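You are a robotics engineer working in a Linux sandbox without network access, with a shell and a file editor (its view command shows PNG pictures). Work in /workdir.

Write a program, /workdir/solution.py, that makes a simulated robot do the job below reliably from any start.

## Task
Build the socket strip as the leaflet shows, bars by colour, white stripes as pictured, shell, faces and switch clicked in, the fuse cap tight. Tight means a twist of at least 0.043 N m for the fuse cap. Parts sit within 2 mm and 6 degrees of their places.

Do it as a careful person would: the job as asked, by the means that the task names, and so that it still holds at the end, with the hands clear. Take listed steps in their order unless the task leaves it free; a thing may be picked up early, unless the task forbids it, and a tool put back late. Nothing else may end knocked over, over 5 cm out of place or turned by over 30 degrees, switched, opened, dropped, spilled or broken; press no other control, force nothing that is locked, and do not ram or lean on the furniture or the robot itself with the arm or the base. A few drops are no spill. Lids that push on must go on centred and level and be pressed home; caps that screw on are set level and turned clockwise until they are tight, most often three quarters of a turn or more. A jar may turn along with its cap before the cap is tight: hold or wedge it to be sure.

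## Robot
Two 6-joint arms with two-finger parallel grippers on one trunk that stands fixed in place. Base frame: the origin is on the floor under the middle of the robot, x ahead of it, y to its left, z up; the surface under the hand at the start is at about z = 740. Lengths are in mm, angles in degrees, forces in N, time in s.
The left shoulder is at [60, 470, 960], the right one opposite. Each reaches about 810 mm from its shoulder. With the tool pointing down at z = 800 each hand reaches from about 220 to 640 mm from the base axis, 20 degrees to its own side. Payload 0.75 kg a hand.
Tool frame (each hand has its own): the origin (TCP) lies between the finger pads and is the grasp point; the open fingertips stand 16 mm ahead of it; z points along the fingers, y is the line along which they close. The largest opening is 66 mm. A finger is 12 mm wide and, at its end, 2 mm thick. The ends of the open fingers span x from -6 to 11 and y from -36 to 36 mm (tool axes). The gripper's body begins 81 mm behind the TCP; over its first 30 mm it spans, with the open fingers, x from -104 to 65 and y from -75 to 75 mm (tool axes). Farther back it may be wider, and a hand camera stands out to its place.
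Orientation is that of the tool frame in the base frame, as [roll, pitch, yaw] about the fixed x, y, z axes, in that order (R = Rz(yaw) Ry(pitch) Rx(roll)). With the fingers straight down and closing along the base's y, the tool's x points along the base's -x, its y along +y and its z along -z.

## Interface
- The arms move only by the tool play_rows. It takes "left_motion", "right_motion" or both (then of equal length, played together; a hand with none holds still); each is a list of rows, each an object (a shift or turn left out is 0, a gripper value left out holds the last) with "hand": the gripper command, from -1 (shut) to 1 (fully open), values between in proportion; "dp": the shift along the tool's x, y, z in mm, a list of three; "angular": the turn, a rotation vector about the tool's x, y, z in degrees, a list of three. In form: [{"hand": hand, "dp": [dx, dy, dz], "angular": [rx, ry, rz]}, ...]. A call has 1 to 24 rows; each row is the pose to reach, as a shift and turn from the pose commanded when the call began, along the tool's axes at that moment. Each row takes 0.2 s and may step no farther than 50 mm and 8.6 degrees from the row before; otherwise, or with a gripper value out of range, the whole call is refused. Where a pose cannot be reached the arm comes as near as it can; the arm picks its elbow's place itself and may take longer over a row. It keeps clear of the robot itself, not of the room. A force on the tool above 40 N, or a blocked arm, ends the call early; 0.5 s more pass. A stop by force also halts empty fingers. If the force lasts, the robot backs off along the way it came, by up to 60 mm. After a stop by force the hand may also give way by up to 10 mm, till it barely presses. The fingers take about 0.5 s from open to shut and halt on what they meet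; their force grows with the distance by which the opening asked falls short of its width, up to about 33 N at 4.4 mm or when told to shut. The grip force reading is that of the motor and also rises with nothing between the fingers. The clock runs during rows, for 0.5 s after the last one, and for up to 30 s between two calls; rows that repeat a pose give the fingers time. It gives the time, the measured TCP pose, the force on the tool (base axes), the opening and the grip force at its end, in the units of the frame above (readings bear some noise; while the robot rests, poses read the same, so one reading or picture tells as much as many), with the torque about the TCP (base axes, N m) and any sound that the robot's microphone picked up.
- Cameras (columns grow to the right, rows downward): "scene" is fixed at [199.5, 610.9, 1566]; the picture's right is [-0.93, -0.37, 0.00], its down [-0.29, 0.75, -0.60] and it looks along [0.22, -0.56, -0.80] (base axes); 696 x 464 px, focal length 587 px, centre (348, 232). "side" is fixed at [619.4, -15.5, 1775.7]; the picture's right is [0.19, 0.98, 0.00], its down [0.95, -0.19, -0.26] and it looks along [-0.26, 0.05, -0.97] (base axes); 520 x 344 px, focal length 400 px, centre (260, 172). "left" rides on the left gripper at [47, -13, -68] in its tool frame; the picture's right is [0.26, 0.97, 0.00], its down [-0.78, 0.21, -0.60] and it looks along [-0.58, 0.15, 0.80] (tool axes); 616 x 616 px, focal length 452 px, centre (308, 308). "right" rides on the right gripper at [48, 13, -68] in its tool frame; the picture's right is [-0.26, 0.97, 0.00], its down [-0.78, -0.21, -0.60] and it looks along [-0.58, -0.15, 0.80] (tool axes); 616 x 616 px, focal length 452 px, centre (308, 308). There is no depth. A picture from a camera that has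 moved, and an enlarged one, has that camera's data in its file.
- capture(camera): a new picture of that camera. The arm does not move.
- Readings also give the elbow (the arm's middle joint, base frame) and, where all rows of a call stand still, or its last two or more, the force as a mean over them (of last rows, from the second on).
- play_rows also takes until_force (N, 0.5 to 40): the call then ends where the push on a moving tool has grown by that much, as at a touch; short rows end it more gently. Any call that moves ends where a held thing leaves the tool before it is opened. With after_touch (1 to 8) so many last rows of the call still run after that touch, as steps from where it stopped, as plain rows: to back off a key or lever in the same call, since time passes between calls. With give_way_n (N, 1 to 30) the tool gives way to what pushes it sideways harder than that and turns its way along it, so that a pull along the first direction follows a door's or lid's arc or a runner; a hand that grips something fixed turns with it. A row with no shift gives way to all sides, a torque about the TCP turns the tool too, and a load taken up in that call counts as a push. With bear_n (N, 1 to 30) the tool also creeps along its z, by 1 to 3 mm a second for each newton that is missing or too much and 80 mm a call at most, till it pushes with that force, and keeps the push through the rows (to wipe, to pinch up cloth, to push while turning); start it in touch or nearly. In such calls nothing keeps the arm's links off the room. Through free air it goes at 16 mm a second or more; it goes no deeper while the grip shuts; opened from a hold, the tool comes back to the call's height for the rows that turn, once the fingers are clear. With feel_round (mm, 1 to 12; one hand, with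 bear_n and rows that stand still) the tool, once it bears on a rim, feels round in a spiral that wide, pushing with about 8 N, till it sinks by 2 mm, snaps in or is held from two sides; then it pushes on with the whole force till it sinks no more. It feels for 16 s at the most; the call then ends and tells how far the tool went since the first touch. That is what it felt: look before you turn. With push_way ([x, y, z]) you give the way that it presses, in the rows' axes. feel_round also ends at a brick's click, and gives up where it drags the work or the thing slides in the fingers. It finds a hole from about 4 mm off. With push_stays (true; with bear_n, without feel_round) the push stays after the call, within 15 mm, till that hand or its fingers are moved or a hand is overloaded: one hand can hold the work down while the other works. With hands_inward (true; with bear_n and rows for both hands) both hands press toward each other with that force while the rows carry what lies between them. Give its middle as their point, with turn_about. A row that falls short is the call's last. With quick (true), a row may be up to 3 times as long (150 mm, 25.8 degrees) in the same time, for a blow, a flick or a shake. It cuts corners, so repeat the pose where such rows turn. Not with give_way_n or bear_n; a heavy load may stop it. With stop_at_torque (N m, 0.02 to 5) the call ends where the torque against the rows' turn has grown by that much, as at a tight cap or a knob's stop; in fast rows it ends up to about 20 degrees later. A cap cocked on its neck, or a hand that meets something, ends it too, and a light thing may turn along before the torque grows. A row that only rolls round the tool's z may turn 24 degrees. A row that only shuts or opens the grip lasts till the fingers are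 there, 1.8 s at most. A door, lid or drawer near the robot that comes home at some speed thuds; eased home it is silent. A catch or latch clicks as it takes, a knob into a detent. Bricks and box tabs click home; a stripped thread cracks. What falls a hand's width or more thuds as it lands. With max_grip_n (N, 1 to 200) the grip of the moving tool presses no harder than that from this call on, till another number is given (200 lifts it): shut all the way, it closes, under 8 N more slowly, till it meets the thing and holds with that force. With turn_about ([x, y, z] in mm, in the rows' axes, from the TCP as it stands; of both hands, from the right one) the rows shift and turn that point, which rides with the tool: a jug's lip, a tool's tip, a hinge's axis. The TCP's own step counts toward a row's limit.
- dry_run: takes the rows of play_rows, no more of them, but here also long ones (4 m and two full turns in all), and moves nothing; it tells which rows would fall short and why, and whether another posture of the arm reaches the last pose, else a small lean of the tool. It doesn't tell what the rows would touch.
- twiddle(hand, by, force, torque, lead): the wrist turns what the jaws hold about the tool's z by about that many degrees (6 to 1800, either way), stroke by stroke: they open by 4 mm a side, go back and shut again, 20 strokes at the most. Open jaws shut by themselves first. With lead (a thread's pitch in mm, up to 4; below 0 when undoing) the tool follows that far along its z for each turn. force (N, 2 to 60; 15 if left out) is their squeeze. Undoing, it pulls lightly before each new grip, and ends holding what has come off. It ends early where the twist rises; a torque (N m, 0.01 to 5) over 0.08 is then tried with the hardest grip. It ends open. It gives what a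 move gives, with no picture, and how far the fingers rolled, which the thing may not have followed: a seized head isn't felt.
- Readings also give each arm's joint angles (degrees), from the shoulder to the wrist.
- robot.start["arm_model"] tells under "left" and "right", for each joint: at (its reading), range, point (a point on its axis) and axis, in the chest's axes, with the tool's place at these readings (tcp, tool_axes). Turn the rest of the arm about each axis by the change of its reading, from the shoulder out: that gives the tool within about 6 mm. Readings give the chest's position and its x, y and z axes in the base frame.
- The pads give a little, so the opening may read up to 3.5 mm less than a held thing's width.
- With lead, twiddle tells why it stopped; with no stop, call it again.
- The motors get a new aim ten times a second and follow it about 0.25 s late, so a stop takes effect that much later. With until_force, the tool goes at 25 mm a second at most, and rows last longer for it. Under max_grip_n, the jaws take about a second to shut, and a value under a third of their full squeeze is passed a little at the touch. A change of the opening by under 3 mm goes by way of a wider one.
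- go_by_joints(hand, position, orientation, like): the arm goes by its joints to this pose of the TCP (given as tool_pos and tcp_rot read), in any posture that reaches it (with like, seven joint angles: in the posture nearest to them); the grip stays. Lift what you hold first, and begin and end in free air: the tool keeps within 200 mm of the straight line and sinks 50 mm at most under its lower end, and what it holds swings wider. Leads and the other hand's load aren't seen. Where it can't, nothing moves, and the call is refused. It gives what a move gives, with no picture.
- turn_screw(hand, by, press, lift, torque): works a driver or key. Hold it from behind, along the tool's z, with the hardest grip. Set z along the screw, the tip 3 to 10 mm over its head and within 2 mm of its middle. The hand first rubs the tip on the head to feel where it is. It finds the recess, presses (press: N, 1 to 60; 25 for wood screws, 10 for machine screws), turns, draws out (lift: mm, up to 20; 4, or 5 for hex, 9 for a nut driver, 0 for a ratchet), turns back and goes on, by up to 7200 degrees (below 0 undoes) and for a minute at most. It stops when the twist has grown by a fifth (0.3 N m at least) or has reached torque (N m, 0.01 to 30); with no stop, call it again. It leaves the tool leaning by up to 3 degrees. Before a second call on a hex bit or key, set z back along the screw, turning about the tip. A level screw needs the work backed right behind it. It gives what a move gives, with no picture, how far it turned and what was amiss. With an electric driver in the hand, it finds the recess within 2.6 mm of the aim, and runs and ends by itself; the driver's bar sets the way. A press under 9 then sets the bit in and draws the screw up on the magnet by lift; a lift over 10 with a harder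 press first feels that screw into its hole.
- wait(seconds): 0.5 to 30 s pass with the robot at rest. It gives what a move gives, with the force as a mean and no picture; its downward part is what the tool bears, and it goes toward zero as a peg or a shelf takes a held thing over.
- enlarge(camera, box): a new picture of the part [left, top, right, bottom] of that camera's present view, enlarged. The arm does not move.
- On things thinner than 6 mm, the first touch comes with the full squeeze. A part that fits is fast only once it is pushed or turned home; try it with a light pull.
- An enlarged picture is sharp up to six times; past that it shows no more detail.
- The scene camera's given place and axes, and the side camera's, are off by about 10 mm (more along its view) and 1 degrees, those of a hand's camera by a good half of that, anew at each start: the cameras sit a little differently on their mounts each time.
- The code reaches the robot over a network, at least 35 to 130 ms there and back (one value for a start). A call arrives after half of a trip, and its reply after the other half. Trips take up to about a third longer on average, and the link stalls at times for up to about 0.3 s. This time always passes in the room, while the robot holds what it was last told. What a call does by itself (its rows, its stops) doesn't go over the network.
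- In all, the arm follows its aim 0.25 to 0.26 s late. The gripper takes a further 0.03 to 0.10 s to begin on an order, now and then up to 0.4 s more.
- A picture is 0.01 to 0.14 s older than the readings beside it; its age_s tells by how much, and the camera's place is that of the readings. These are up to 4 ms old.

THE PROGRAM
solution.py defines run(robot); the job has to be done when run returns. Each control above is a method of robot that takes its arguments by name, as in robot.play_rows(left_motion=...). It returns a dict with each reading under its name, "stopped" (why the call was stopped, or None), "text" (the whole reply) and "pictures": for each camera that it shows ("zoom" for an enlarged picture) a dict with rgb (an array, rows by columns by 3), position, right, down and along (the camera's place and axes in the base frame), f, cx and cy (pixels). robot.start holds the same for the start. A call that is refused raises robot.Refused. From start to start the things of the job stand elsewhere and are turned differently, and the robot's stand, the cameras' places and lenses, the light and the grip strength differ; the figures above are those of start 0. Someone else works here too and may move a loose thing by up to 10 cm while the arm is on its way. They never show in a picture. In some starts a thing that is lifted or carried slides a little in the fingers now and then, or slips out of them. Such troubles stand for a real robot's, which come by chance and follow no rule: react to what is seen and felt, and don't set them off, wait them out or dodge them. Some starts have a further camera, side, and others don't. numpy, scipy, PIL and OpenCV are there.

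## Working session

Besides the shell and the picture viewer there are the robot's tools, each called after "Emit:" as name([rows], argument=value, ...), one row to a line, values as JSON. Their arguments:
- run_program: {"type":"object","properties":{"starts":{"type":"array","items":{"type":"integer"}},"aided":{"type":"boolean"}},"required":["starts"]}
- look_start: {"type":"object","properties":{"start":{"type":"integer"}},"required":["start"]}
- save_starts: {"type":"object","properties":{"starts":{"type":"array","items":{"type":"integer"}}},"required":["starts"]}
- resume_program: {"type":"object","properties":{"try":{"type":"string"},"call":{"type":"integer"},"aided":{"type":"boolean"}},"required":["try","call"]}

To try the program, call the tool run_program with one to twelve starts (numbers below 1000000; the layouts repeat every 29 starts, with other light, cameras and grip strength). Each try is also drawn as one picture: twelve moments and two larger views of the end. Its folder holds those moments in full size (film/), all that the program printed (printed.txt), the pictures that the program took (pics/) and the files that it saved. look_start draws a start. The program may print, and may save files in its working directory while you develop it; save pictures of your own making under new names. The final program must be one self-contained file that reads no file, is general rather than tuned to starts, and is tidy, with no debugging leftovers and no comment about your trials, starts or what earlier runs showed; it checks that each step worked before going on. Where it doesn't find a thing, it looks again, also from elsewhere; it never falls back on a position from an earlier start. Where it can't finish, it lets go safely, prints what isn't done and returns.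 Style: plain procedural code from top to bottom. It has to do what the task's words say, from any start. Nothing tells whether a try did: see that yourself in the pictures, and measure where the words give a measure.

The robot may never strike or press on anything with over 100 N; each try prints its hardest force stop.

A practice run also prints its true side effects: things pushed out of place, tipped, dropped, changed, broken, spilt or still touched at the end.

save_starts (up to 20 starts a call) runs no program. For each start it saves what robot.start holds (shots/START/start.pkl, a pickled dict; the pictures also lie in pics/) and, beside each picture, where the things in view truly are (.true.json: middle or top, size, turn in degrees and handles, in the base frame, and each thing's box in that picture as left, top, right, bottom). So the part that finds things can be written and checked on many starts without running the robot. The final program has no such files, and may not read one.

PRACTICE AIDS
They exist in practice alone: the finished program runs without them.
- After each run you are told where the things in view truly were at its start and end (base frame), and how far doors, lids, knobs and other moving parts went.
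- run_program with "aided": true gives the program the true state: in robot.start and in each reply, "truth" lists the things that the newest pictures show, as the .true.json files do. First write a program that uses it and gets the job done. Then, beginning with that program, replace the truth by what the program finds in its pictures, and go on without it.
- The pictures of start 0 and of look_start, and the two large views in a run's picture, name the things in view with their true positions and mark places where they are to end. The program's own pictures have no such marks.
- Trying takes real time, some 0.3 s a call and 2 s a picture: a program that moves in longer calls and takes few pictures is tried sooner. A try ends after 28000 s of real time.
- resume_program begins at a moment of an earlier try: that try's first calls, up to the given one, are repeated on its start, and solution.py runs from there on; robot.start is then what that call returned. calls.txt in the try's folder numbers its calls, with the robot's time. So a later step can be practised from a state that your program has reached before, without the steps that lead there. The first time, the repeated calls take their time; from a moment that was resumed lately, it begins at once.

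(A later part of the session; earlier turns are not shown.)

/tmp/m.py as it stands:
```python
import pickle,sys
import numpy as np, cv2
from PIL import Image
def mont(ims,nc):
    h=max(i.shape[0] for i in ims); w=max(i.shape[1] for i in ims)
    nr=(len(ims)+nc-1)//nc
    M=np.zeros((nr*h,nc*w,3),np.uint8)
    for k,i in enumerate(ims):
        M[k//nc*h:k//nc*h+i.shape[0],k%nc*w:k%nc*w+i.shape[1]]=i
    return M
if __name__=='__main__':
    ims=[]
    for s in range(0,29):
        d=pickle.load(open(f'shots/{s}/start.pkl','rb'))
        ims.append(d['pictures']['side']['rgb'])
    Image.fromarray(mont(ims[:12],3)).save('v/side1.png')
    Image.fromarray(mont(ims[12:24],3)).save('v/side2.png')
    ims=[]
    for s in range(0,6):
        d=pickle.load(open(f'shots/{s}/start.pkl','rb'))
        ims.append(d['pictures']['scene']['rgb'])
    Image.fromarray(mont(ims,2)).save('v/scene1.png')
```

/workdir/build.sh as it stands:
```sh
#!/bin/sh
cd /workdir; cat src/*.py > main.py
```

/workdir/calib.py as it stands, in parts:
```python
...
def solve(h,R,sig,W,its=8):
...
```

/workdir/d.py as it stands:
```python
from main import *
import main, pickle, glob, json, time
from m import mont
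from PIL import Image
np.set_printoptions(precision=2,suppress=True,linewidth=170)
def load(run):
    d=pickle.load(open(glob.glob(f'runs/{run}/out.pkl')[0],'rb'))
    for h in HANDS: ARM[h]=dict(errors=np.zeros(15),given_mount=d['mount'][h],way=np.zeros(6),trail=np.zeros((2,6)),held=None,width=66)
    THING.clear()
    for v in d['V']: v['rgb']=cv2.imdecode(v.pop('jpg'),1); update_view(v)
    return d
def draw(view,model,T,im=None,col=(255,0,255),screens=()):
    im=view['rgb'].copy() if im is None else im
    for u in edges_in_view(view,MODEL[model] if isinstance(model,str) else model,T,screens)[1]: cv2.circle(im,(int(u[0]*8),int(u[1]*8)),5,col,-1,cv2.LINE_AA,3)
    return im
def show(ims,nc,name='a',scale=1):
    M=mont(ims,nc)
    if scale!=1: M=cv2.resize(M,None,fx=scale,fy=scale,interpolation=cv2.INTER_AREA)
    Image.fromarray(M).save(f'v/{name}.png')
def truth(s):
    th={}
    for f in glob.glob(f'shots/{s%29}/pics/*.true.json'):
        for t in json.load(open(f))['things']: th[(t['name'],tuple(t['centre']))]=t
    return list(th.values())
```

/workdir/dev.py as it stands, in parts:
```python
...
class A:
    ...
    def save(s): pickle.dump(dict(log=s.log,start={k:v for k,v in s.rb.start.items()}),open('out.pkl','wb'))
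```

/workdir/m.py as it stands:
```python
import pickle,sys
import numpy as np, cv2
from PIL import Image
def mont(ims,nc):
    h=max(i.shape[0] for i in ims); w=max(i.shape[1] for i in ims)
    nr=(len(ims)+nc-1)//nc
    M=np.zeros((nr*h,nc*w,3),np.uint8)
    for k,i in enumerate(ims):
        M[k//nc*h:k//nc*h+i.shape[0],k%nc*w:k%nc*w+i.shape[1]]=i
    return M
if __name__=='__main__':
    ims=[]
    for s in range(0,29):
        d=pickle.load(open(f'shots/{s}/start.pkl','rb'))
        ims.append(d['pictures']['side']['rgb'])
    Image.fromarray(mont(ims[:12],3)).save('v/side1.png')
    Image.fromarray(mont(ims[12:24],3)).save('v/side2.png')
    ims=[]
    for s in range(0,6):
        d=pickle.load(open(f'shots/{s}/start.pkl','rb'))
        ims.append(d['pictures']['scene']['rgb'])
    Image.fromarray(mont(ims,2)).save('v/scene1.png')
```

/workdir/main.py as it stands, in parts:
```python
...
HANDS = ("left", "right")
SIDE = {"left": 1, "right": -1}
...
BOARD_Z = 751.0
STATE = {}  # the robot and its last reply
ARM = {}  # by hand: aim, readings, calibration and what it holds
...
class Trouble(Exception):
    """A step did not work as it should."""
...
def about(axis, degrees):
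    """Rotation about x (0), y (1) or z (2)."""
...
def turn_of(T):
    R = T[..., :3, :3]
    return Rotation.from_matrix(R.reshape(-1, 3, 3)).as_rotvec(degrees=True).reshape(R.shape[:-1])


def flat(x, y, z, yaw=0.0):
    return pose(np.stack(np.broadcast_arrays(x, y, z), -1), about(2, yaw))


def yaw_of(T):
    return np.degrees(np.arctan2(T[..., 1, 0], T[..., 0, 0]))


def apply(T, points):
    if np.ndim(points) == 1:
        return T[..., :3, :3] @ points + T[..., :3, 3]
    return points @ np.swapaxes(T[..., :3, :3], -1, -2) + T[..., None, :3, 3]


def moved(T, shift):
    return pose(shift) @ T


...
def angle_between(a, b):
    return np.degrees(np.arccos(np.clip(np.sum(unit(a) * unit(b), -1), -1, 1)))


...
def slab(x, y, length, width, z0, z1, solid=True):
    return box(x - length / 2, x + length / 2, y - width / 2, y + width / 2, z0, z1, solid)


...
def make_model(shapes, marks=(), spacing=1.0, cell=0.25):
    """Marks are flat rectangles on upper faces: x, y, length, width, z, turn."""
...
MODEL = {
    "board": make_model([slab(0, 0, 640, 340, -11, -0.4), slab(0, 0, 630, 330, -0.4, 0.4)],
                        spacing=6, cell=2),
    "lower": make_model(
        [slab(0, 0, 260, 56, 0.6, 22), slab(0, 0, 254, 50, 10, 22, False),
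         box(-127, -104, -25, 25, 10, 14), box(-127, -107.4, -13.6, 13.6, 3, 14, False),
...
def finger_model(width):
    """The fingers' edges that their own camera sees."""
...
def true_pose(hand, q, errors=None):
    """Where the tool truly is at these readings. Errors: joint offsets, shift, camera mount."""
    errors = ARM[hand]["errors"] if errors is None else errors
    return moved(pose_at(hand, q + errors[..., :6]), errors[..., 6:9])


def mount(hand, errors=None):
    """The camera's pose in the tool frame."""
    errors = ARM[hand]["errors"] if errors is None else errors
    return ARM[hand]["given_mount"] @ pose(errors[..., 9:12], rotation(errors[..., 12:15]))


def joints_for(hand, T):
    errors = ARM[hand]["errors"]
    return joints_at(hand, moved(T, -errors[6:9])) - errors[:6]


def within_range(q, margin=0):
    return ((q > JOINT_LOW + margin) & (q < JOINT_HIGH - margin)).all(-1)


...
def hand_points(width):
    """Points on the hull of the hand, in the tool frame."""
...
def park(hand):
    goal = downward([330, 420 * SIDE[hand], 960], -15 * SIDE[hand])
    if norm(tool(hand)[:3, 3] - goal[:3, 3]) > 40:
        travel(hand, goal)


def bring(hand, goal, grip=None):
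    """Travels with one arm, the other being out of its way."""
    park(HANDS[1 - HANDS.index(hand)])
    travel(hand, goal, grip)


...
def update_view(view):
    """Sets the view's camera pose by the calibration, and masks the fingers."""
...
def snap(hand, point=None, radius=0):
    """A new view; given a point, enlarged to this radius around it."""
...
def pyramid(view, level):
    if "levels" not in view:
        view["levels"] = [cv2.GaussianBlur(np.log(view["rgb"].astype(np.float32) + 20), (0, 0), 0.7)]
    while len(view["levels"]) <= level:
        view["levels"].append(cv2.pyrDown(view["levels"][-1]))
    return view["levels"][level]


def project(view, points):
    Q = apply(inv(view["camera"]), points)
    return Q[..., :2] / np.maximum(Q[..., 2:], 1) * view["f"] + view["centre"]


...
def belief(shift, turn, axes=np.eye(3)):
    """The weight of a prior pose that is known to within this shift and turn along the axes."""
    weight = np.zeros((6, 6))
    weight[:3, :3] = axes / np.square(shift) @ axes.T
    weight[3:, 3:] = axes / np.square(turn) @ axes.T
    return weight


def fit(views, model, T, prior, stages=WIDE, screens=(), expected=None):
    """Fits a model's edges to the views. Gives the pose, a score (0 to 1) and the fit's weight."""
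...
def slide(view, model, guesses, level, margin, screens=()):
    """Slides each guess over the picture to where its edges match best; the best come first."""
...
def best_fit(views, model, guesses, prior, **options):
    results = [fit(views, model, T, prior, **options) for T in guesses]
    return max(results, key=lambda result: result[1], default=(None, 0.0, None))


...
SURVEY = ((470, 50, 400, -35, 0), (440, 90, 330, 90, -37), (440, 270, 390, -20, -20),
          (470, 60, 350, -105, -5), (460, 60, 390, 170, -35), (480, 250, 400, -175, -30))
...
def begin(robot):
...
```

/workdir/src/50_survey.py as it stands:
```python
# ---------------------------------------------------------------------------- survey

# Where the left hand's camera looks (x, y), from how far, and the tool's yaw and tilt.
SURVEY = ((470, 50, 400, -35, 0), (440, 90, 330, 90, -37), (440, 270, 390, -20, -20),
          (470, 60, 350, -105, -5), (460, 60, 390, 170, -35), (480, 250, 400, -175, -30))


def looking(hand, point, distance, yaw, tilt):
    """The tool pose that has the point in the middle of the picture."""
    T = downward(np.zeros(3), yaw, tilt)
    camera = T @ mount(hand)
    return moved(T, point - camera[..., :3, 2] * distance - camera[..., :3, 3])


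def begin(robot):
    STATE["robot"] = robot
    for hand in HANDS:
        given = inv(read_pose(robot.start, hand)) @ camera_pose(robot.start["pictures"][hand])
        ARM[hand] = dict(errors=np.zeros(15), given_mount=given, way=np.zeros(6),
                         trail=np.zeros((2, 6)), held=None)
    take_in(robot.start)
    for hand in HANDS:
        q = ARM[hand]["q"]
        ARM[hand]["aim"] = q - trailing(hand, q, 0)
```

View /workdir/v/a.png

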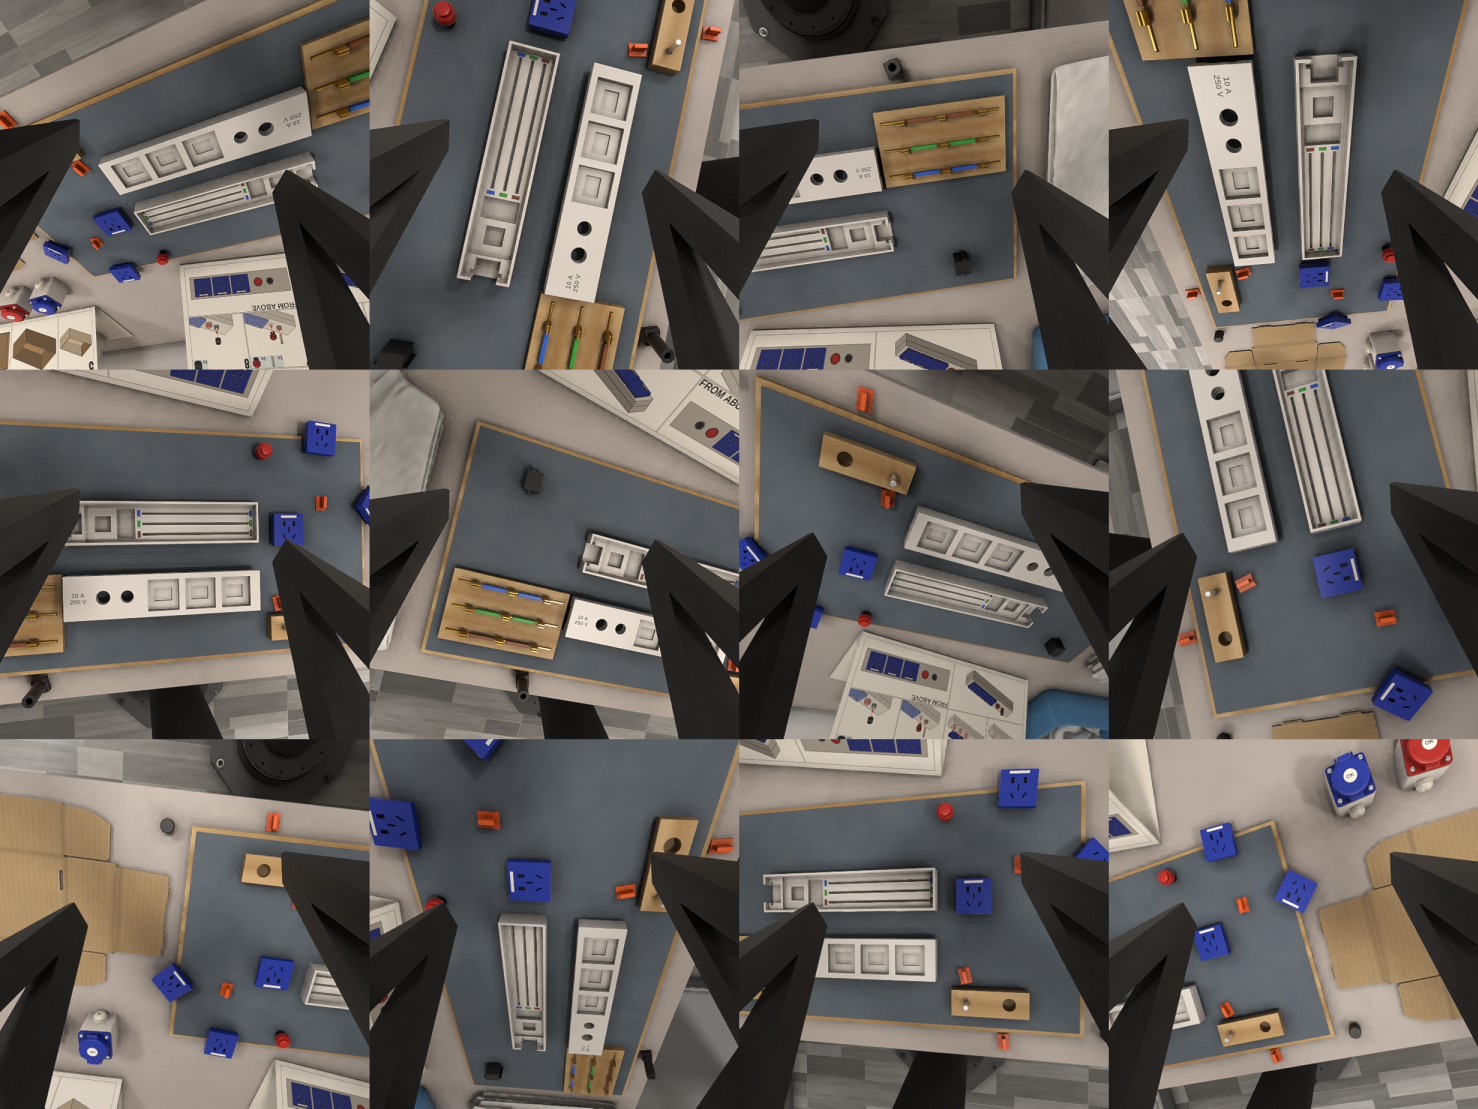

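```bash
cd /workdir && cat >> src/50_survey.py <<'E'
def plan_view(view, picture, z):
    """The picture laid onto the map's grid at this height, and where it is valid."""
    pixels = project(view, np.dstack([MAP_XY, np.full(MAP_XY.shape[:2], z)]))
    pixels = pixels.clip(-99, 9999).astype(np.float32)
    return (cv2.remap(picture, pixels, None, cv2.INTER_LINEAR),
            cv2.remap(view["free"], pixels, None, cv2.INTER_NEAREST).astype(np.float32))


def shell_guesses(view):
    """Places and turns of light bars of a shell's size with something darker on both sides."""
    light, valid = plan_view(view, pyramid(view, 0).min(2), BOARD_Z + 18)
    layers = cv2.resize(np.dstack([light * valid, valid]), None, fx=0.5, fy=0.5, interpolation=cv2.INTER_AREA)
    middle = cv2.resize(MAP_XY, layers.shape[1::-1], interpolation=cv2.INTER_AREA)
    grid = np.dstack(np.mgrid[-35:36, -35:36]) * 2 * MAP_CELL
    yaws, scores = np.arange(0, 180, 6), []
    for yaw in yaws:
        along, across = np.moveaxis(grid @ about(2, yaw)[:2, :2], 2, 0)
        sums = [cv2.filter2D(layers, -1, np.float32(band / band.sum()), borderType=cv2.BORDER_CONSTANT)
                for band in ((abs(along) < 128) & (abs(across - y) < half)
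                             for y, half in ((0, 24), (-41, 7), (41, 7)))]
        inner, *beside = (s[..., 0] / np.maximum(s[..., 1], 0.01) for s in sums)
        scores.append((inner - np.maximum(*beside)) * np.sqrt(sums[0][..., 1].clip(0)) * (sums[0][..., 1] > 0.3))
    score, yaw, guesses = np.max(scores, 0), yaws[np.argmax(scores, 0)], []
    for _ in range(3):
        cell = np.unravel_index(score.argmax(), score.shape)
        if score[cell] > 0.1:
            guesses.append(flat(*middle[cell], BOARD_Z, yaw[cell]))
            along, across = np.moveaxis((middle - middle[cell]) @ about(2, yaw[cell])[:2, :2], 2, 0)
            score[(abs(along) < 200) & (abs(across) < 45)] = 0
    return guesses


def note_sighting(view, name, T, firmness):
    """Keeps a fitted pose of a landmark, or of the fingers, for the calibration."""
    spread_ = inv(firmness + belief(100, 30)) + inv(belief(0.3, 0.06))
    STATE["sightings"].append(dict(hand=view["hand"], q=view["q"], name=name, seen=inv(view["camera"]) @ T,
                                   root=np.linalg.cholesky(inv(spread_)).T))


def calibrate():
    """Finds the arms' errors with which all sightings show the landmarks flat and in one place."""
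    sightings = STATE["sightings"]
    names = sorted({s["name"] for s in sightings} - {"fingers"})

    def sighted(s, errors):
        return true_pose(s["hand"], s["q"], errors) @ mount(s["hand"], errors) @ s["seen"]

    def misfit(s, x):
        errors = x[:, 15 * HANDS.index(s["hand"]):][:, :15]
        T = sighted(s, errors)
        if s["name"] == "fingers":
            expected, mid = true_pose(s["hand"], s["q"], errors), np.zeros(3)
        else:
            place = x[:, 30 + 3 * names.index(s["name"]):]
            expected, mid = flat(place[:, 0], place[:, 1], BOARD_Z, place[:, 2]), MODEL[s["name"]]["mid"]
        return np.c_[apply(T, mid) - apply(expected, mid), turn_of(T @ inv(expected))] @ s["root"].T

    x = [ARM[hand]["errors"] for hand in HANDS]
    for name in names:
        T = np.array([sighted(s, ARM[s["hand"]]["errors"]) for s in sightings if s["name"] == name])
        typical = T[np.sqrt(norm((T[:, None] - T) * [90, 90, 90, 1], axis=(2, 3))).sum(1).argmin()]
        x.append([*typical[:2, 3], yaw_of(typical)])
    x = np.concatenate(x)
    weight = 1 / np.r_[ERROR_SIZES, ERROR_SIZES, np.full(3 * len(names), 1e4)] ** 2
    for tolerance in np.r_[np.geomspace(100, 4, 7), 4]:
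        trials = x + np.r_[np.zeros((1, len(x))), np.eye(len(x)) * 1e-3]
        e = np.stack([misfit(s, trials) for s in sightings], 1)
        trust = 1 / (1 + (norm(e[0], axis=1) / tolerance) ** 2)
        e = (e * trust[:, None]).reshape(len(trials), -1)
        J = (e[1:] - e[0]).T / 1e-3
        x = x - np.linalg.solve(J.T @ J + np.diag(weight), J.T @ e[0] + weight * x)
    ARM["left"]["errors"], ARM["right"]["errors"] = x[:15], x[15:30]
    for s, value in zip(sightings, trust):
        s["trust"] = value
    return {name: flat(a, b, BOARD_Z, yaw) for name, (a, b, yaw) in zip(names, x[30:].reshape(-1, 3))}


def find_shell(view, kind, guesses, prior):
    guesses = [T @ flat(x, 0, 0, yaw) for T in guesses for yaw in (0, 180) for x in (-40, 0, 40)]
    return best_fit([view], MODEL[kind], slide(view, MODEL[kind], guesses, 1, 14)[:3], prior)


E
python - <<'E'
s=open('/workdir/src/50_survey.py').read()
s=s.replace('''

def looking(''','''
ERROR_SIZES = np.array([0.5, 0.5, 0.5, 2.5, 2.5, 2.5, 10, 5, 5, 7, 7, 7, 1.2, 1.2, 1.2])
MAP_CELL = 2.0
MAP_XY = np.dstack(np.mgrid[200:800:MAP_CELL, -520:520:MAP_CELL])


def looking(''',1)
s=s.replace('''    STATE["robot"] = robot
''','''    STATE.update(robot=robot, sightings=[])
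''')
open('/workdir/src/50_survey.py','w').write(s)
E
./build.sh; cat > a.py <<'E'
from d import *
d=load('010_start0'); STATE['sightings']=[]; ims=[]
for v in d['V']:
    t=time.time(); G=shell_guesses(v); t1=time.time()-t; im=v['rgb'].copy(); out=[]
    for kind in('lower','upper'):
        T,sc,H=find_shell(v,kind,G,belief(30,6))
        if T is not None: out.append(f'{kind} {sc:.2f} {T[:3,3]} {yaw_of(T):.1f}'); draw(v,kind,T,im,(255,0,255) if kind=='lower' else (0,255,0))
        if sc>.4: note_sighting(v,kind,T,H)
    print(len(G),f'{t1:.2f} {time.time()-t:.2f}',out); ims.append(im)
t=time.time();L=calibrate(); print(time.time()-t,{k:(T[:3,3],yaw_of(T)) for k,T in L.items()}); print(np.array([s['trust'] for s in STATE['sightings']]))
for h in HANDS: print(ARM[h]['errors'])
show(ims,4,scale=.6)
E
export OPENBLAS_NUM_THREADS=1; python a.py
```

```text
3 0.53 1.05 ['lower 0.26 [660.53  89.52 742.75] -100.3', 'upper 0.75 [407.83  93.09 753.69] -88.3']
3 0.48 0.94 ['lower 0.76 [495.68  79.99 755.91] -90.4', 'upper 0.71 [400.99  80.77 761.75] -90.4']
3 0.40 0.78 ['lower 0.32 [401.48  88.78 775.28] -89.6', 'upper 0.69 [406.06  83.27 757.47] -89.0']
3 0.49 1.11 ['lower 0.65 [501.81  83.14 754.8 ] -88.1', 'upper 0.62 [406.6   79.78 760.12] -88.1']
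3 0.40 0.84 ['lower 0.70 [498.38  90.35 751.77] -87.0', 'upper 0.49 [498.22 128.24 752.09] 92.9']
3 0.40 0.82 ['lower 0.34 [420.42  81.94 792.78] -86.9', 'upper 0.69 [405.96  75.11 757.49] -87.4']
3 0.39 0.86 ['lower 0.30 [423.47  44.09 737.98] -90.2', 'upper 0.72 [415.58  41.7  747.93] -90.6']
3 0.39 0.82 ['lower 0.60 [491.79  52.35 753.31] -88.6', 'upper 0.70 [397.16  53.84 753.24] -88.6']
3 0.39 0.81 ['lower 0.24 [650.67  10.87 778.1 ] -97.6', 'upper 0.20 [663.61  25.13 742.76] -95.8']
3 0.39 0.83 ['lower 0.49 [508.73  61.95 746.59] -91.3', 'upper 0.43 [414.24  42.1  754.68] -91.3']
3 0.40 0.82 ['lower 0.67 [509.27  47.7  748.19] -91.9', 'upper 0.60 [413.46  51.13 750.03] -91.8']
3 0.38 0.84 ['lower 0.21 [ 327.31 -135.65  778.75] -89.4', 'upper 0.24 [283.33 -77.2  754.06] 88.0']
0.03220057487487793 {'lower': (array([518.58,  70.71, 751.  ]), np.float64(-89.9064367215626)), 'upper': (array([423.68,  70.58, 751.  ]), np.float64(-89.89280707756954))}
[0.97 0.99 0.94 0.93 0.87 0.85 0.96 0.   0.97 0.93 0.07 0.99 0.02 0.03 0.94 0.85]
[ 0.25  0.18  0.1  -0.71 -3.62 -1.04 -2.23  0.8   0.62  0.45 -4.99  6.68 -0.1  -0.01  0.28]
[ 0.17  0.04  0.07  0.75 -3.3  -0.45  2.23 -0.8  -0.55  3.21 -2.13  6.62  0.18  0.02 -0.22]
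```

```bash
cd /workdir && cat >> a.py <<'E'
for v in d['V']: update_view(v)
for it in range(2):
    STATE['sightings']=[]; ims=[]
    L.setdefault('board',flat(488,70,751,-90))
    for v in d['V']:
        im=v['rgb'].copy(); out=[]
        for kind in L:
            T,sc,H=fit([v],MODEL[kind],L[kind],belief(10,2),screens=[(k,L[k]) for k in L if k not in(kind,'board')])
            out.append(f'{kind} {sc:.2f} {T[:3,3]} {yaw_of(T):.1f}'); draw(v,kind,T,im)
            if sc>.4: note_sighting(v,kind,T,H)
        free=v['free']; v['free']=np.ones_like(free); fm=finger_model(v['width'])
        T,sc,H=fit([v],fm,v['tool'],belief(3,1)); draw(v,fm,T,im,(0,255,0)); v['free']=free
        D=inv(v['tool'])@T
        if sc>.4: note_sighting(v,'fingers',T,H)
        print(out,f'fingers {sc:.2f}',D[:3,3],turn_of(D)); ims.append(im)
    L=calibrate(); print({k:(T[:3,3],yaw_of(T)) for k,T in L.items()}); print(np.array([s['trust'] for s in STATE['sightings']]))
    for h in HANDS: print(ARM[h]['errors'])
    for v in d['V']: update_view(v)
show([ims[i] for i in (0,2,4,5,8,10)],3,scale=.8)
E
python a.py | tail -32
```

```text
['lower 0.74 [519.33  70.46 749.89] -90.0', 'upper 0.68 [423.65  70.42 751.52] -90.0', 'board 0.57 [489.44  72.3  742.9 ] -89.9'] fingers 0.85 [ 0.54 -0.41 -0.4 ] [ 0.07 -0.03  0.7 ]
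['lower 0.65 [518.78  70.61 750.56] -89.9', 'upper 0.62 [423.37  70.46 750.64] -89.9', 'board 0.48 [489.37  57.12 739.47] -89.9'] fingers 0.83 [ 0.53 -0.42 -0.39] [0.02 0.01 0.66]
['lower 0.70 [518.54  70.7  751.42] -89.9', 'upper 0.64 [423.14  70.7  751.18] -89.9', 'board 0.50 [489.    63.05 736.13] -89.9'] fingers 0.73 [ 0.55 -0.4  -0.39] [ 0.05 -0.03  0.68]
['lower 0.68 [518.56  71.16 751.28] -89.9', 'upper 0.69 [423.74  71.05 751.4 ] -90.0', 'board 0.58 [489.63  71.6  741.37] -89.9'] fingers 0.80 [ 0.55 -0.42 -0.42] [0.01 0.04 0.64]
['lower 0.70 [519.25  70.97 750.54] -89.9', 'upper 0.72 [423.87  70.51 750.88] -89.9', 'board 0.29 [490.05  68.5  743.62] -89.4'] fingers 0.83 [-0.07  0.79 -2.17] [-0.08 -0.03 -0.03]
['lower 0.71 [518.49  70.71 750.83] -89.9', 'upper 0.70 [423.75  70.57 751.09] -89.9', 'board 0.56 [490.52  68.1  742.07] -89.9'] fingers 0.78 [-0.04  0.76 -2.12] [-0.16 -0.1  -0.07]
['lower 0.59 [519.85  67.72 750.74] -89.8', 'upper 0.00 [423.68  70.58 751.  ] -89.9', 'board 0.39 [490.53  71.74 744.26] -89.9'] fingers 0.85 [-0.03  0.75 -2.2 ] [-0.16 -0.03 -0.12]
['lower 0.60 [518.59  71.16 750.47] -89.9', 'upper 0.62 [423.59  69.65 751.69] -89.9', 'board 0.46 [489.41  90.05 739.22] -89.9'] fingers 0.80 [-0.05  0.78 -2.17] [-0.15 -0.08 -0.08]
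['lower 0.67 [518.57  70.64 751.36] -90.0', 'upper 0.61 [423.09  70.53 750.73] -89.9', 'board 0.53 [489.01  66.75 735.92] -89.9'] fingers 0.76 [-0.05  0.77 -2.14] [-0.12  0.04 -0.07]
['lower 0.00 [518.58  70.71 751.  ] -89.9', 'upper 0.69 [424.35  69.95 751.88] -89.8', 'board 0.40 [491.15  73.62 741.65] -90.0'] fingers 0.82 [-0.05  0.79 -2.14] [-0.13 -0.06 -0.05]
{'board': (array([492.07,  71.45, 751.  ]), np.float64(-89.80105535339602)), 'lower': (array([520.51,  71.71, 751.  ]), np.float64(-89.75896168902246)), 'upper': (array([425.59,  71.27, 751.  ]), np.float64(-89.76432497294367))}
[0.98 0.99 0.99 0.97 0.87 0.04 0.99 0.92 0.98 0.04 0.99 0.87 0.85 0.02 0.99 0.97 0.85 0.01 0.99 0.97 0.97 0.03 0.99 0.88 0.93 0.99 0.92 0.94 0.04 0.98 0.21 0.98 0.92
 0.83 0.01 0.98 0.96 0.93 0.01 1.   0.97 0.99]
[ 0.03  0.29 -0.03 -0.64 -3.62 -1.77 -2.05  0.98  1.37  0.17 -4.67  7.32 -0.03  0.37 -0.23]
[-0.05  0.31 -0.2   0.91 -3.38 -0.89  2.05 -0.98  1.67  2.6  -3.34  8.45  0.1  -0.1  -0.23]
['board 0.44 [496.64  65.1  744.78] -89.7', 'lower 0.77 [520.76  71.67 750.74] -89.8', 'upper 0.75 [425.64  71.34 751.15] -89.8'] fingers 0.85 [ 0.06  0.01 -0.08] [0.09 0.   0.06]
['board 0.57 [493.4   71.45 742.68] -89.7', 'lower 0.76 [520.41  71.64 751.08] -89.7', 'upper 0.71 [425.53  71.32 751.07] -89.7'] fingers 0.80 [0.06 0.   0.03] [ 0.09 -0.06  0.03]
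['board 0.61 [496.59  74.99 737.84] -89.7', 'lower 0.75 [521.09  71.42 749.92] -89.9', 'upper 0.69 [425.48  71.22 751.46] -89.8'] fingers 0.85 [ 0.05 -0.   -0.02] [0.12 0.03 0.09]
['board 0.48 [491.49  57.7  739.52] -89.8', 'lower 0.65 [520.75  71.41 750.59] -89.8', 'upper 0.62 [425.34  71.05 750.69] -89.8'] fingers 0.83 [ 0.04 -0.01 -0.01] [0.06 0.07 0.05]
['board 0.50 [490.91  63.84 736.04] -89.8', 'lower 0.70 [520.41  71.59 751.36] -89.7', 'upper 0.64 [425.    71.35 751.05] -89.8'] fingers 0.73 [ 0.07  0.01 -0.01] [0.1  0.02 0.08]
['board 0.57 [491.64  72.52 741.45] -89.8', 'lower 0.68 [520.51  72.15 751.39] -89.7', 'upper 0.69 [425.7   71.81 751.39] -89.8'] fingers 0.80 [ 0.06 -0.01 -0.05] [0.06 0.1  0.04]
['board 0.34 [495.39  72.82 747.42] -89.7', 'lower 0.70 [521.11  71.97 750.56] -89.8', 'upper 0.72 [425.72  71.29 750.85] -89.8'] fingers 0.83 [-0.06  0.01 -0.06] [ 0.02 -0.08  0.02]
['board 0.56 [492.47  69.1  742.37] -89.8', 'lower 0.71 [520.42  71.71 751.19] -89.8', 'upper 0.70 [425.68  71.43 751.26] -89.8'] fingers 0.78 [-0.03 -0.03 -0.01] [-0.06 -0.15 -0.02]
['board 0.39 [491.25  72.38 744.86] -89.7', 'lower 0.61 [520.88  68.58 751.02] -89.7', 'upper 0.00 [425.59  71.27 751.  ] -89.8'] fingers 0.85 [-0.03 -0.03 -0.1 ] [-0.06 -0.08 -0.06]
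['board 0.46 [491.4   90.79 739.69] -89.8', 'lower 0.60 [520.63  71.91 750.86] -89.8', 'upper 0.63 [425.62  70.09 752.02] -89.7'] fingers 0.80 [-0.05 -0.01 -0.06] [-0.05 -0.13 -0.03]
['board 0.53 [490.94  67.72 735.78] -89.8', 'lower 0.67 [520.49  71.69 751.19] -89.8', 'upper 0.61 [425.03  71.26 750.7 ] -89.7'] fingers 0.76 [-0.05 -0.02 -0.04] [-0.02 -0.01 -0.02]
['board 0.40 [492.66  74.04 742.24] -89.8', 'lower 0.00 [520.51  71.71 751.  ] -89.8', 'upper 0.70 [425.82  70.16 752.39] -89.6'] fingers 0.82 [-0.05  0.   -0.03] [-0.03 -0.11  0.  ]
{'board': (array([493.61,  71.35, 751.  ]), np.float64(-89.87652033834438)), 'lower': (array([520.57,  71.7 , 751.  ]), np.float64(-89.76048834349379)), 'upper': (array([425.65,  71.26, 751.  ]), np.float64(-89.7653170987944))}
[0.04 0.98 0.99 0.99 0.05 0.97 0.87 0.98 0.02 0.91 0.99 0.99 0.02 0.87 0.85 0.99 0.01 0.97 0.85 0.99 0.03 0.97 0.97 0.99 0.88 0.93 0.99 0.04 0.92 0.94 0.98 0.21 0.98
 0.01 0.91 0.83 0.98 0.01 0.96 0.93 1.   0.97 0.99]
[ 0.03  0.3  -0.04 -0.64 -3.62 -1.79 -2.06  0.97  1.39  0.14 -4.67  7.32 -0.03  0.38 -0.23]
[-0.05  0.31 -0.21  0.91 -3.38 -0.9   2.06 -0.97  1.65  2.61 -3.35  8.45  0.1  -0.1  -0.22]
```

View /workdir/v/a.png

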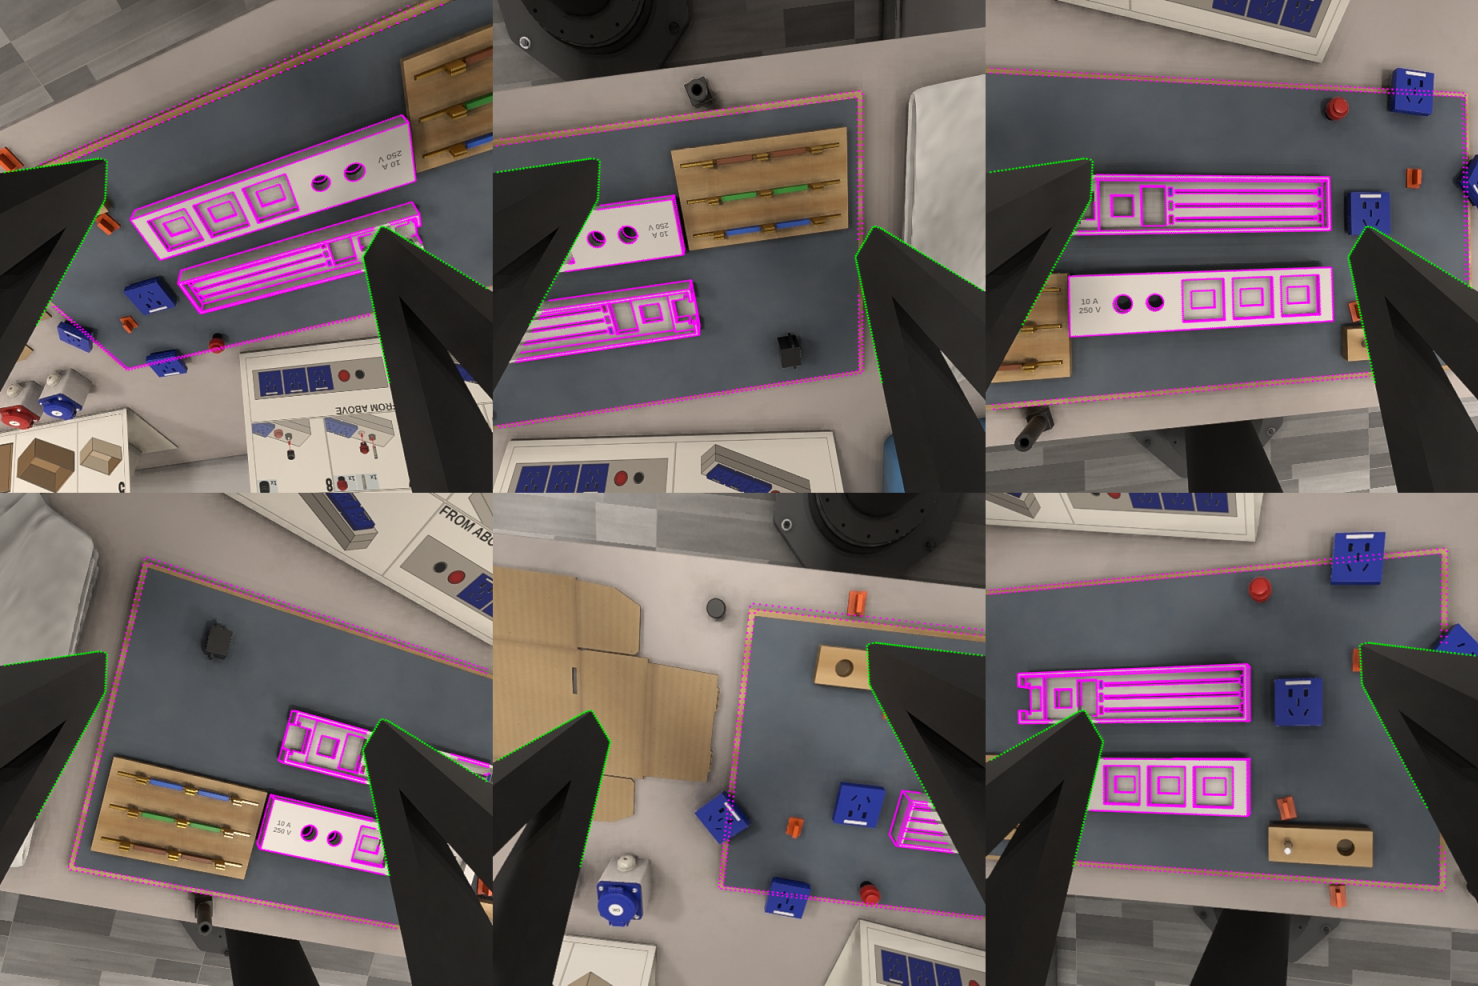

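```bash
cd /workdir && cat >> a.py <<'E'
main.MAP_XY=np.dstack(np.mgrid[200:800:.5,-520:520:.5])
S=[plan_view(v,v['rgb'],751) for v in d['V']]
A=np.stack([np.where(m[...,None]>0,a,np.nan).astype(np.float32) for a,m in S]); A.sort(0); n=(~np.isnan(A)).sum(0)
M=np.nan_to_num(np.take_along_axis(A,(n//2)[None].clip(0,11),0)[0]).astype(np.uint8)
Image.fromarray(cv2.resize(M[::-1,::-1],None,fx=.7,fy=.7,interpolation=cv2.INTER_AREA)).save('v/a.png')
r=M[...,0].astype(int)-M[...,2]
for nm,prof,o in (('x',r[:,1040+60:1040+260].mean(1),200),('y',r[560:700].mean(0),-520)):
    k=prof>25; e=np.flatnonzero(np.diff(k.astype(int))); print(nm,o+(e+.5)*.5)
E
python a.py | tail -2
```

```text
x [325.75 331.75 648.75 655.25 706.75 729.75]
y [-508.75 -498.75 -493.75 -472.75 -450.25 -278.75  385.75  390.25]
```

View /workdir/v/a.png

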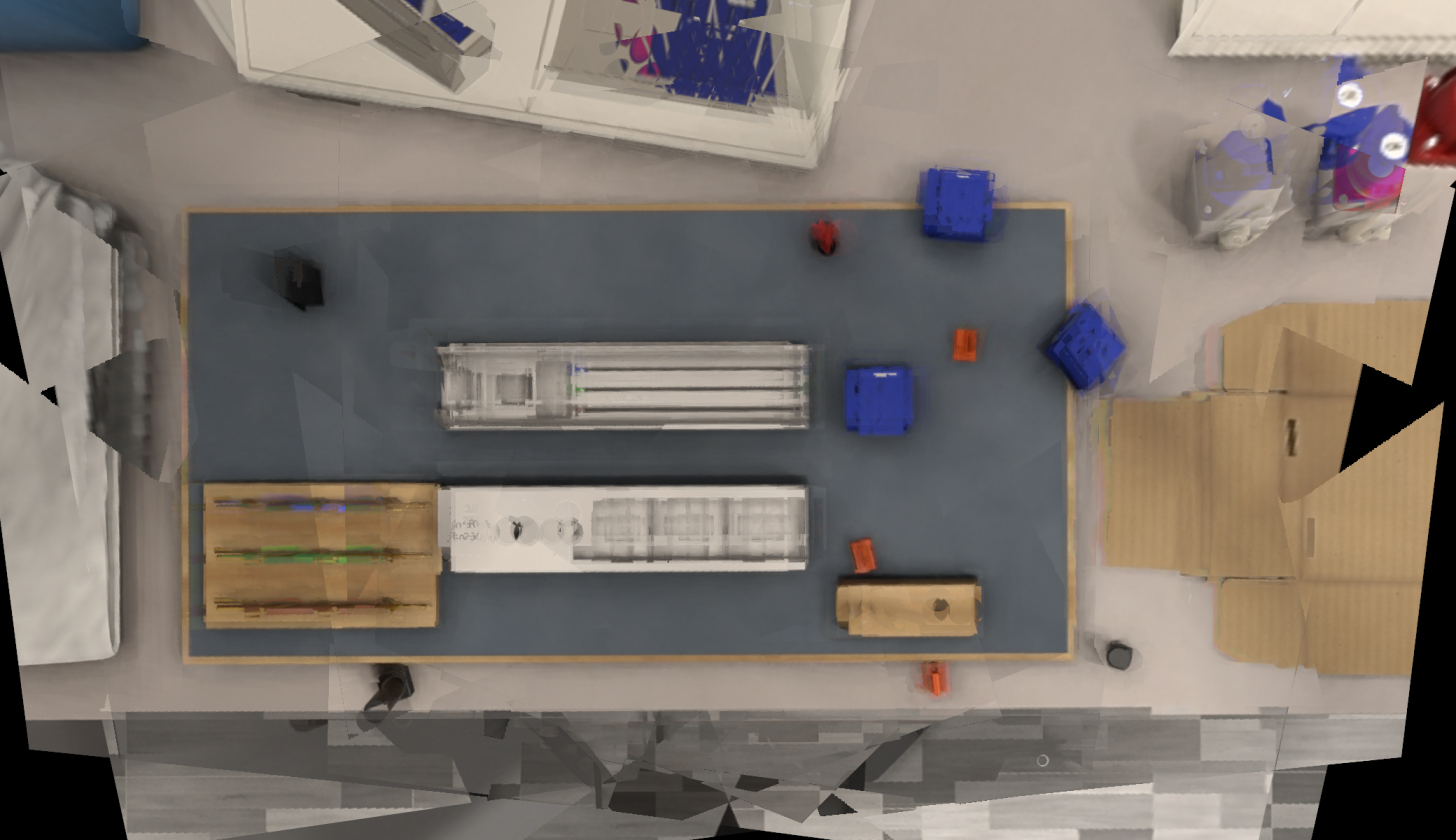

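```bash
cd /workdir && df -h . | tail -1; du -sh runs/010_start0; ls runs/010_start0/pics | head -4; python - <<'E'
s=open('a.py').read()
s=s[:s.index('main.MAP_XY=')]
s+='''
from scipy.optimize import minimize
def sc(p,pr=False):
    m=make_model([slab(0,0,p[0],p[1],-11,p[4]),slab(0,0,p[2],p[3],p[4],0)],spacing=6,cell=.5 if 0 else 2)
    T,s,H=fit(d['V'],m,flat(490.3,71.7,751,-89.8),belief([3,3,.01],[.01,.01,1]),WIDE[3:])
    if pr: print(T[:3,3],yaw_of(T))
    return -s
p=np.array([636,325,628,317,-1.])
for it in range(2):
  for i in range(5):
    o=np.arange(-4,4.1,1)*(1 if i<4 else .2); r=[sc(p+np.eye(5)[i]*k) for k in o]; p[i]+=o[np.argmin(r)]; print(p,np.array(r))
sc(p,1)
'''
open('a.py','w').write(s)
E
python a.py | tail -11
```

```text
/dev/vda        252G  2.7G   79G   4% /
17M	runs/010_start0
000_left.json
000_left.png
000_right.json
000_right.png
[638. 325. 628. 317.  -1.] [-0.33 -0.32 -0.32 -0.32 -0.33 -0.35 -0.35 -0.34 -0.33]
[638. 328. 628. 317.  -1.] [-0.36 -0.33 -0.31 -0.32 -0.35 -0.37 -0.41 -0.43 -0.41]
[638. 328. 628. 317.  -1.] [-0.38 -0.39 -0.41 -0.43 -0.43 -0.41 -0.39 -0.38 -0.38]
[638. 328. 628. 317.  -1.] [-0.25 -0.25 -0.28 -0.35 -0.43 -0.42 -0.34 -0.29 -0.27]
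[638.  328.  628.  317.   -1.4] [-0.44 -0.44 -0.44 -0.44 -0.43 -0.42 -0.41 -0.4  -0.27]
[638.  328.  628.  317.   -1.4] [-0.42 -0.42 -0.42 -0.43 -0.44 -0.43 -0.43 -0.42 -0.41]
[638.  328.  628.  317.   -1.4] [-0.33 -0.35 -0.36 -0.39 -0.44 -0.43 -0.37 -0.33 -0.32]
[638.  328.  628.  317.   -1.4] [-0.39 -0.4  -0.42 -0.44 -0.44 -0.42 -0.4  -0.39 -0.39]
[638.  328.  628.  317.   -1.4] [-0.26 -0.27 -0.29 -0.36 -0.44 -0.43 -0.35 -0.3  -0.28]
[638.  328.  628.  317.   -1.4] [-0.42 -0.43 -0.44 -0.44 -0.44 -0.44 -0.43 -0.42 -0.41]
[490.4   71.57 751.  ] -89.76340446910045
```

```bash
cd /workdir && python - <<'E'
s=open('src/20_models.py').read()
s=s.replace('''    "board": make_model([slab(0, 0, 640, 340, -11, -0.4), slab(0, 0, 630, 330, -0.4, 0.4)],
                        spacing=6, cell=2),''','''    "board": make_model([slab(0, 0, 638, 328, -11, -1), slab(0, 0, 628, 317.6, -1, 0)], (), 6, 1),''')
open('src/20_models.py','w').write(s)
s=open('src/50_survey.py').read()
s+='''def fused(views, pictures, z):
    """The mean of the views' pictures on the map."""
    layers = [plan_view(view, picture, z) for view, picture in zip(views, pictures)]
    count = sum(valid for _, valid in layers)
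    return sum(layer * valid for layer, valid in layers) / np.maximum(count, 1), count > 0


def on_map(T, kind, margin=0):
    """The map's cells under a thing that lies flat."""
    local = (MAP_XY - T[:2, 3]) @ T[:2, :2]
    model = MODEL[kind]
    return ((local > model["low"][:2] - margin) & (local < model["high"][:2] + margin)).all(2)


def find_board(views, shell):
    """The board is the patch that has the colour of the shell's surroundings."""
    around = on_map(shell, "lower", 45) & ~on_map(shell, "lower", 20)
    layers = [plan_view(view, pyramid(view, 0), BOARD_Z) for view in views]
    votes = count = 0
    for layer, valid in layers:
        ring = layer[around & (valid > 0)]
        if len(ring) > 300:
            darker = ring[ring[:, 1] <= np.median(ring[:, 1])]
            change = layer - np.median(darker, 0)
            alike = (abs(change[..., 1]) < 0.4) & (abs(change[..., 2] - change[..., 0]) < 0.12)
            votes, count = votes + alike * valid, count + valid
    patch = cv2.morphologyEx(np.uint8(votes > count / 2), cv2.MORPH_OPEN, np.ones((5, 5), np.uint8))
    labels = cv2.connectedComponents(patch)[1]
    cells = MAP_XY[labels == np.bincount(labels[around & (patch > 0)]).argmax()]
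    middle, (length, width), yaw = cv2.minAreaRect(cells.astype(np.float32))
    guess = flat(*middle, BOARD_Z, yaw + 90 * (width > length))
    guesses = [guess @ flat(x, y, 0) for x in (0, -20, 20) for y in (0, -20, 20)]
    return best_fit(views, MODEL["board"], guesses, belief([20, 20, 0.1], [0.01, 0.01, 3]))[0]


def sight_landmarks(views, places):
    """Fits the landmarks and the fingers anew in each view, and calibrates by them."""
    STATE["sightings"] = []
    for view in views:
        for name, place in places.items():
            screens = [(other, T) for other, T in places.items() if other not in (name, "board")]
            T, score, firmness = fit([view], MODEL[name], place, belief(10, 2), screens=screens)
            if score > 0.4:
                note_sighting(view, name, T, firmness)
        whole = dict(view, free=np.ones_like(view["free"]))
        T, score, firmness = fit([whole], finger_model(view["width"]), view["tool"], belief(3, 1))
        if score > 0.55:
            note_sighting(view, "fingers", T, firmness)
    places = calibrate()
    for view in views:
        update_view(view)
    return places


def calibrate_by(views):
    """Calibrates both arms by the shells and the board, and gives the places of these."""
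    STATE["sightings"] = []
    for view in views:
        guesses = shell_guesses(view)
        found = {kind: find_shell(view, kind, guesses, belief(30, 6)) for kind in ("lower", "upper")}
        for kind, (T, score, firmness) in found.items():
            rivals = [other for U, other, _ in found.values()
                      if other > score > 0 and norm(U[:2, 3] - T[:2, 3]) < 60]
            if score > 0.5 and not rivals:
                note_sighting(view, kind, T, firmness)
    if {s["name"] for s in STATE["sightings"]} != {"lower", "upper"}:
        return None
    places = calibrate()
    for view in views:
        update_view(view)
    places = sight_landmarks(views, places)
    places = sight_landmarks(views, dict(places, board=find_board(views, places["lower"])))
    for hand in HANDS:
        trusted = [s["name"] for s in STATE["sightings"] if s["hand"] == hand and s["trust"] > 0.5]
        if "fingers" not in trusted or len(trusted) - trusted.count("fingers") < 6:
            return None
    return places if len(places) == 3 else None


def survey_views(hand, shift=(0, 0)):
    views, side = [], SIDE[hand]
    for x, y, distance, yaw, tilt in SURVEY:
        goal = looking(hand, np.array([x + shift[0], side * y + shift[1], BOARD_Z]), distance, side * yaw, tilt)
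        if within_range(joints_for(hand, goal)):
            bring(hand, goal, 66)
            views.append(snap(hand))
    return views


def look_at(point, radius, toward=Z, hands=HANDS, unlike=(), distance=190):
    """A close view of the point, from about the given direction and not from those of others."""
    yaw, tilt = (a.ravel() for a in np.meshgrid(np.arange(0, 360, 15), np.arange(-45, 31, 7.5)))
    options = []
    for hand in hands:
        poses = looking(hand, point, distance, yaw, tilt)
        back = -(poses @ mount(hand))[:, :3, 2]
        lowest = apply(poses, hand_points(66))[..., 2].min(1)
        poses = moved(poses, back * (np.maximum(BOARD_Z + 80 - lowest, 0) / back[:, 2])[:, None])
        q = joints_for(hand, poses)
        cost = angle_between(back, toward) + 0.12 * abs(q - ARM[hand]["q"]).max(1)
        cost += 25 * (hand != STATE.get("active")) + 1000 * ~within_range(q, 3)
        cost += 4 * np.maximum(angle_between(back, Z) - 45, 0)
        for view in unlike:
            cost += 3 * np.maximum(40 - angle_between(back, view["camera"][:3, 3] - point), 0)
        options.append((cost.min(), hand, poses[cost.argmin()]))
    cost, hand, goal = min(options, key=lambda option: option[0])
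    if cost >= 1000:
        raise Trouble("no camera reaches the place %s" % point.round())
    bring(hand, goal, 66)
    return snap(hand, point, radius)


'''
open('src/50_survey.py','w').write(s)
s=open('src/30_arms.py').read()
s=s.replace('''    park(HANDS[1 - HANDS.index(hand)])
''','''    park(HANDS[1 - HANDS.index(hand)])
    STATE["active"] = hand
''')
open('src/30_arms.py','w').write(s)
E
./build.sh; cat > a.py <<'E'
from d import *
d=load('010_start0'); t=time.time()
L=calibrate_by(d['V']); print(time.time()-t,{k:(T[:3,3],yaw_of(T)) for k,T in L.items()}); print([(s['name'][0],round(float(s['trust']),2)) for s in STATE['sightings']])
for h in HANDS: print(ARM[h]['errors'])
E
python a.py
cat > solution.py <<'E'
import sys; sys.path.insert(0,'/workdir')
from main import *
import main, pickle, json, glob
def keep(v,**k):
    o={n:v[n] for n in ('hand','f','width','centre','q')}; o['jpg']=cv2.imencode('.png',v['rgb'])[1]; o.update(k); return o
def run(robot):
    begin(robot); V=[]; LOG=[]
    play0=main.play
    def play(hand,aims,grip=None,**o):
        r=play0(hand,aims,grip,**o); LOG.append((hand,np.array(aims),ARM[hand]['q'].copy(),r[hand+'_wrist_force'],r['time_s'])); return r
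    main.play=play
    TR=robot.start['truth']; L=None
    try:
        views=survey_views('left')+survey_views('right'); V=[keep(v,name='survey') for v in views]
        L=calibrate_by(views)
        for h in HANDS: print(h,ARM[h]['errors'].round(1))
        tl=[t for t in TR if t['name']=='lower shell'][0]; off=np.r_[L['lower'][:2,3]-tl['centre'][:2],0]; print('off',off.round(1))
        if norm(off)>30: off=np.array([11.,0,0])
        for t in sorted(TR,key=lambda t:t['centre'][1]):
            if 'shell' in t['name'] or 'blue' in t['name'] or 'brown' in t['name']: continue
            p=np.array(t['centre'])+off; vs=[]; r=90 if 'bar' in t['name'] else 50
            for k in range(3 if 'inlet' in t['name'] or t['tilt']>30 else 1 if 'bar' in t['name'] else 2):
                vs.append(look_at(p,r,unlike=vs)); V.append(keep(vs[-1],name=t['name'],truth=t,point=p))
    finally:
        pickle.dump(dict(V=V,LOG=LOG,mount={h:ARM[h]['given_mount'] for h in HANDS},errors={h:ARM[h]['errors'] for h in HANDS},L=L,truth=TR),open('out.pkl','wb'))
E
```

```text
14.208435535430908 {'board': (array([490.26,  71.69, 751.  ]), np.float64(90.21330160877031)), 'lower': (array([520.46,  71.73, 751.  ]), np.float64(-89.77157433560167)), 'upper': (array([425.52,  71.3 , 751.  ]), np.float64(-89.77558298764018))}
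[('l', 0.97), ('u', 0.95), ('b', 0.59), ('f', 0.99), ('l', 0.97), ('u', 0.89), ('b', 0.96), ('f', 0.97), ('l', 0.93), ('u', 0.97), ('b', 0.91), ('f', 0.98), ('l', 0.88), ('u', 0.86), ('b', 0.93), ('f', 0.99), ('l', 0.96), ('u', 0.84), ('b', 0.97), ('f', 0.98), ('l', 0.96), ('u', 0.96), ('b', 0.92), ('f', 0.98), ('l', 0.88), ('u', 0.92), ('b', 0.51), ('f', 0.99), ('l', 0.92), ('u', 0.93), ('b', 0.96), ('f', 0.97), ('l', 0.21), ('b', 0.12), ('f', 0.98), ('l', 0.89), ('u', 0.78), ('b', 0.88), ('f', 0.98), ('l', 0.97), ('u', 0.92), ('b', 0.93), ('f', 1.0), ('u', 0.97), ('f', 0.98)]
[ 0.06  0.3  -0.02 -0.67 -3.64 -1.76 -2.08  1.05  1.59  0.18 -4.74  7.31 -0.04  0.36 -0.23]
[-0.03  0.28 -0.19  0.91 -3.38 -0.86  2.08 -1.05  1.65  2.54 -3.36  8.44  0.09 -0.07 -0.22]
```

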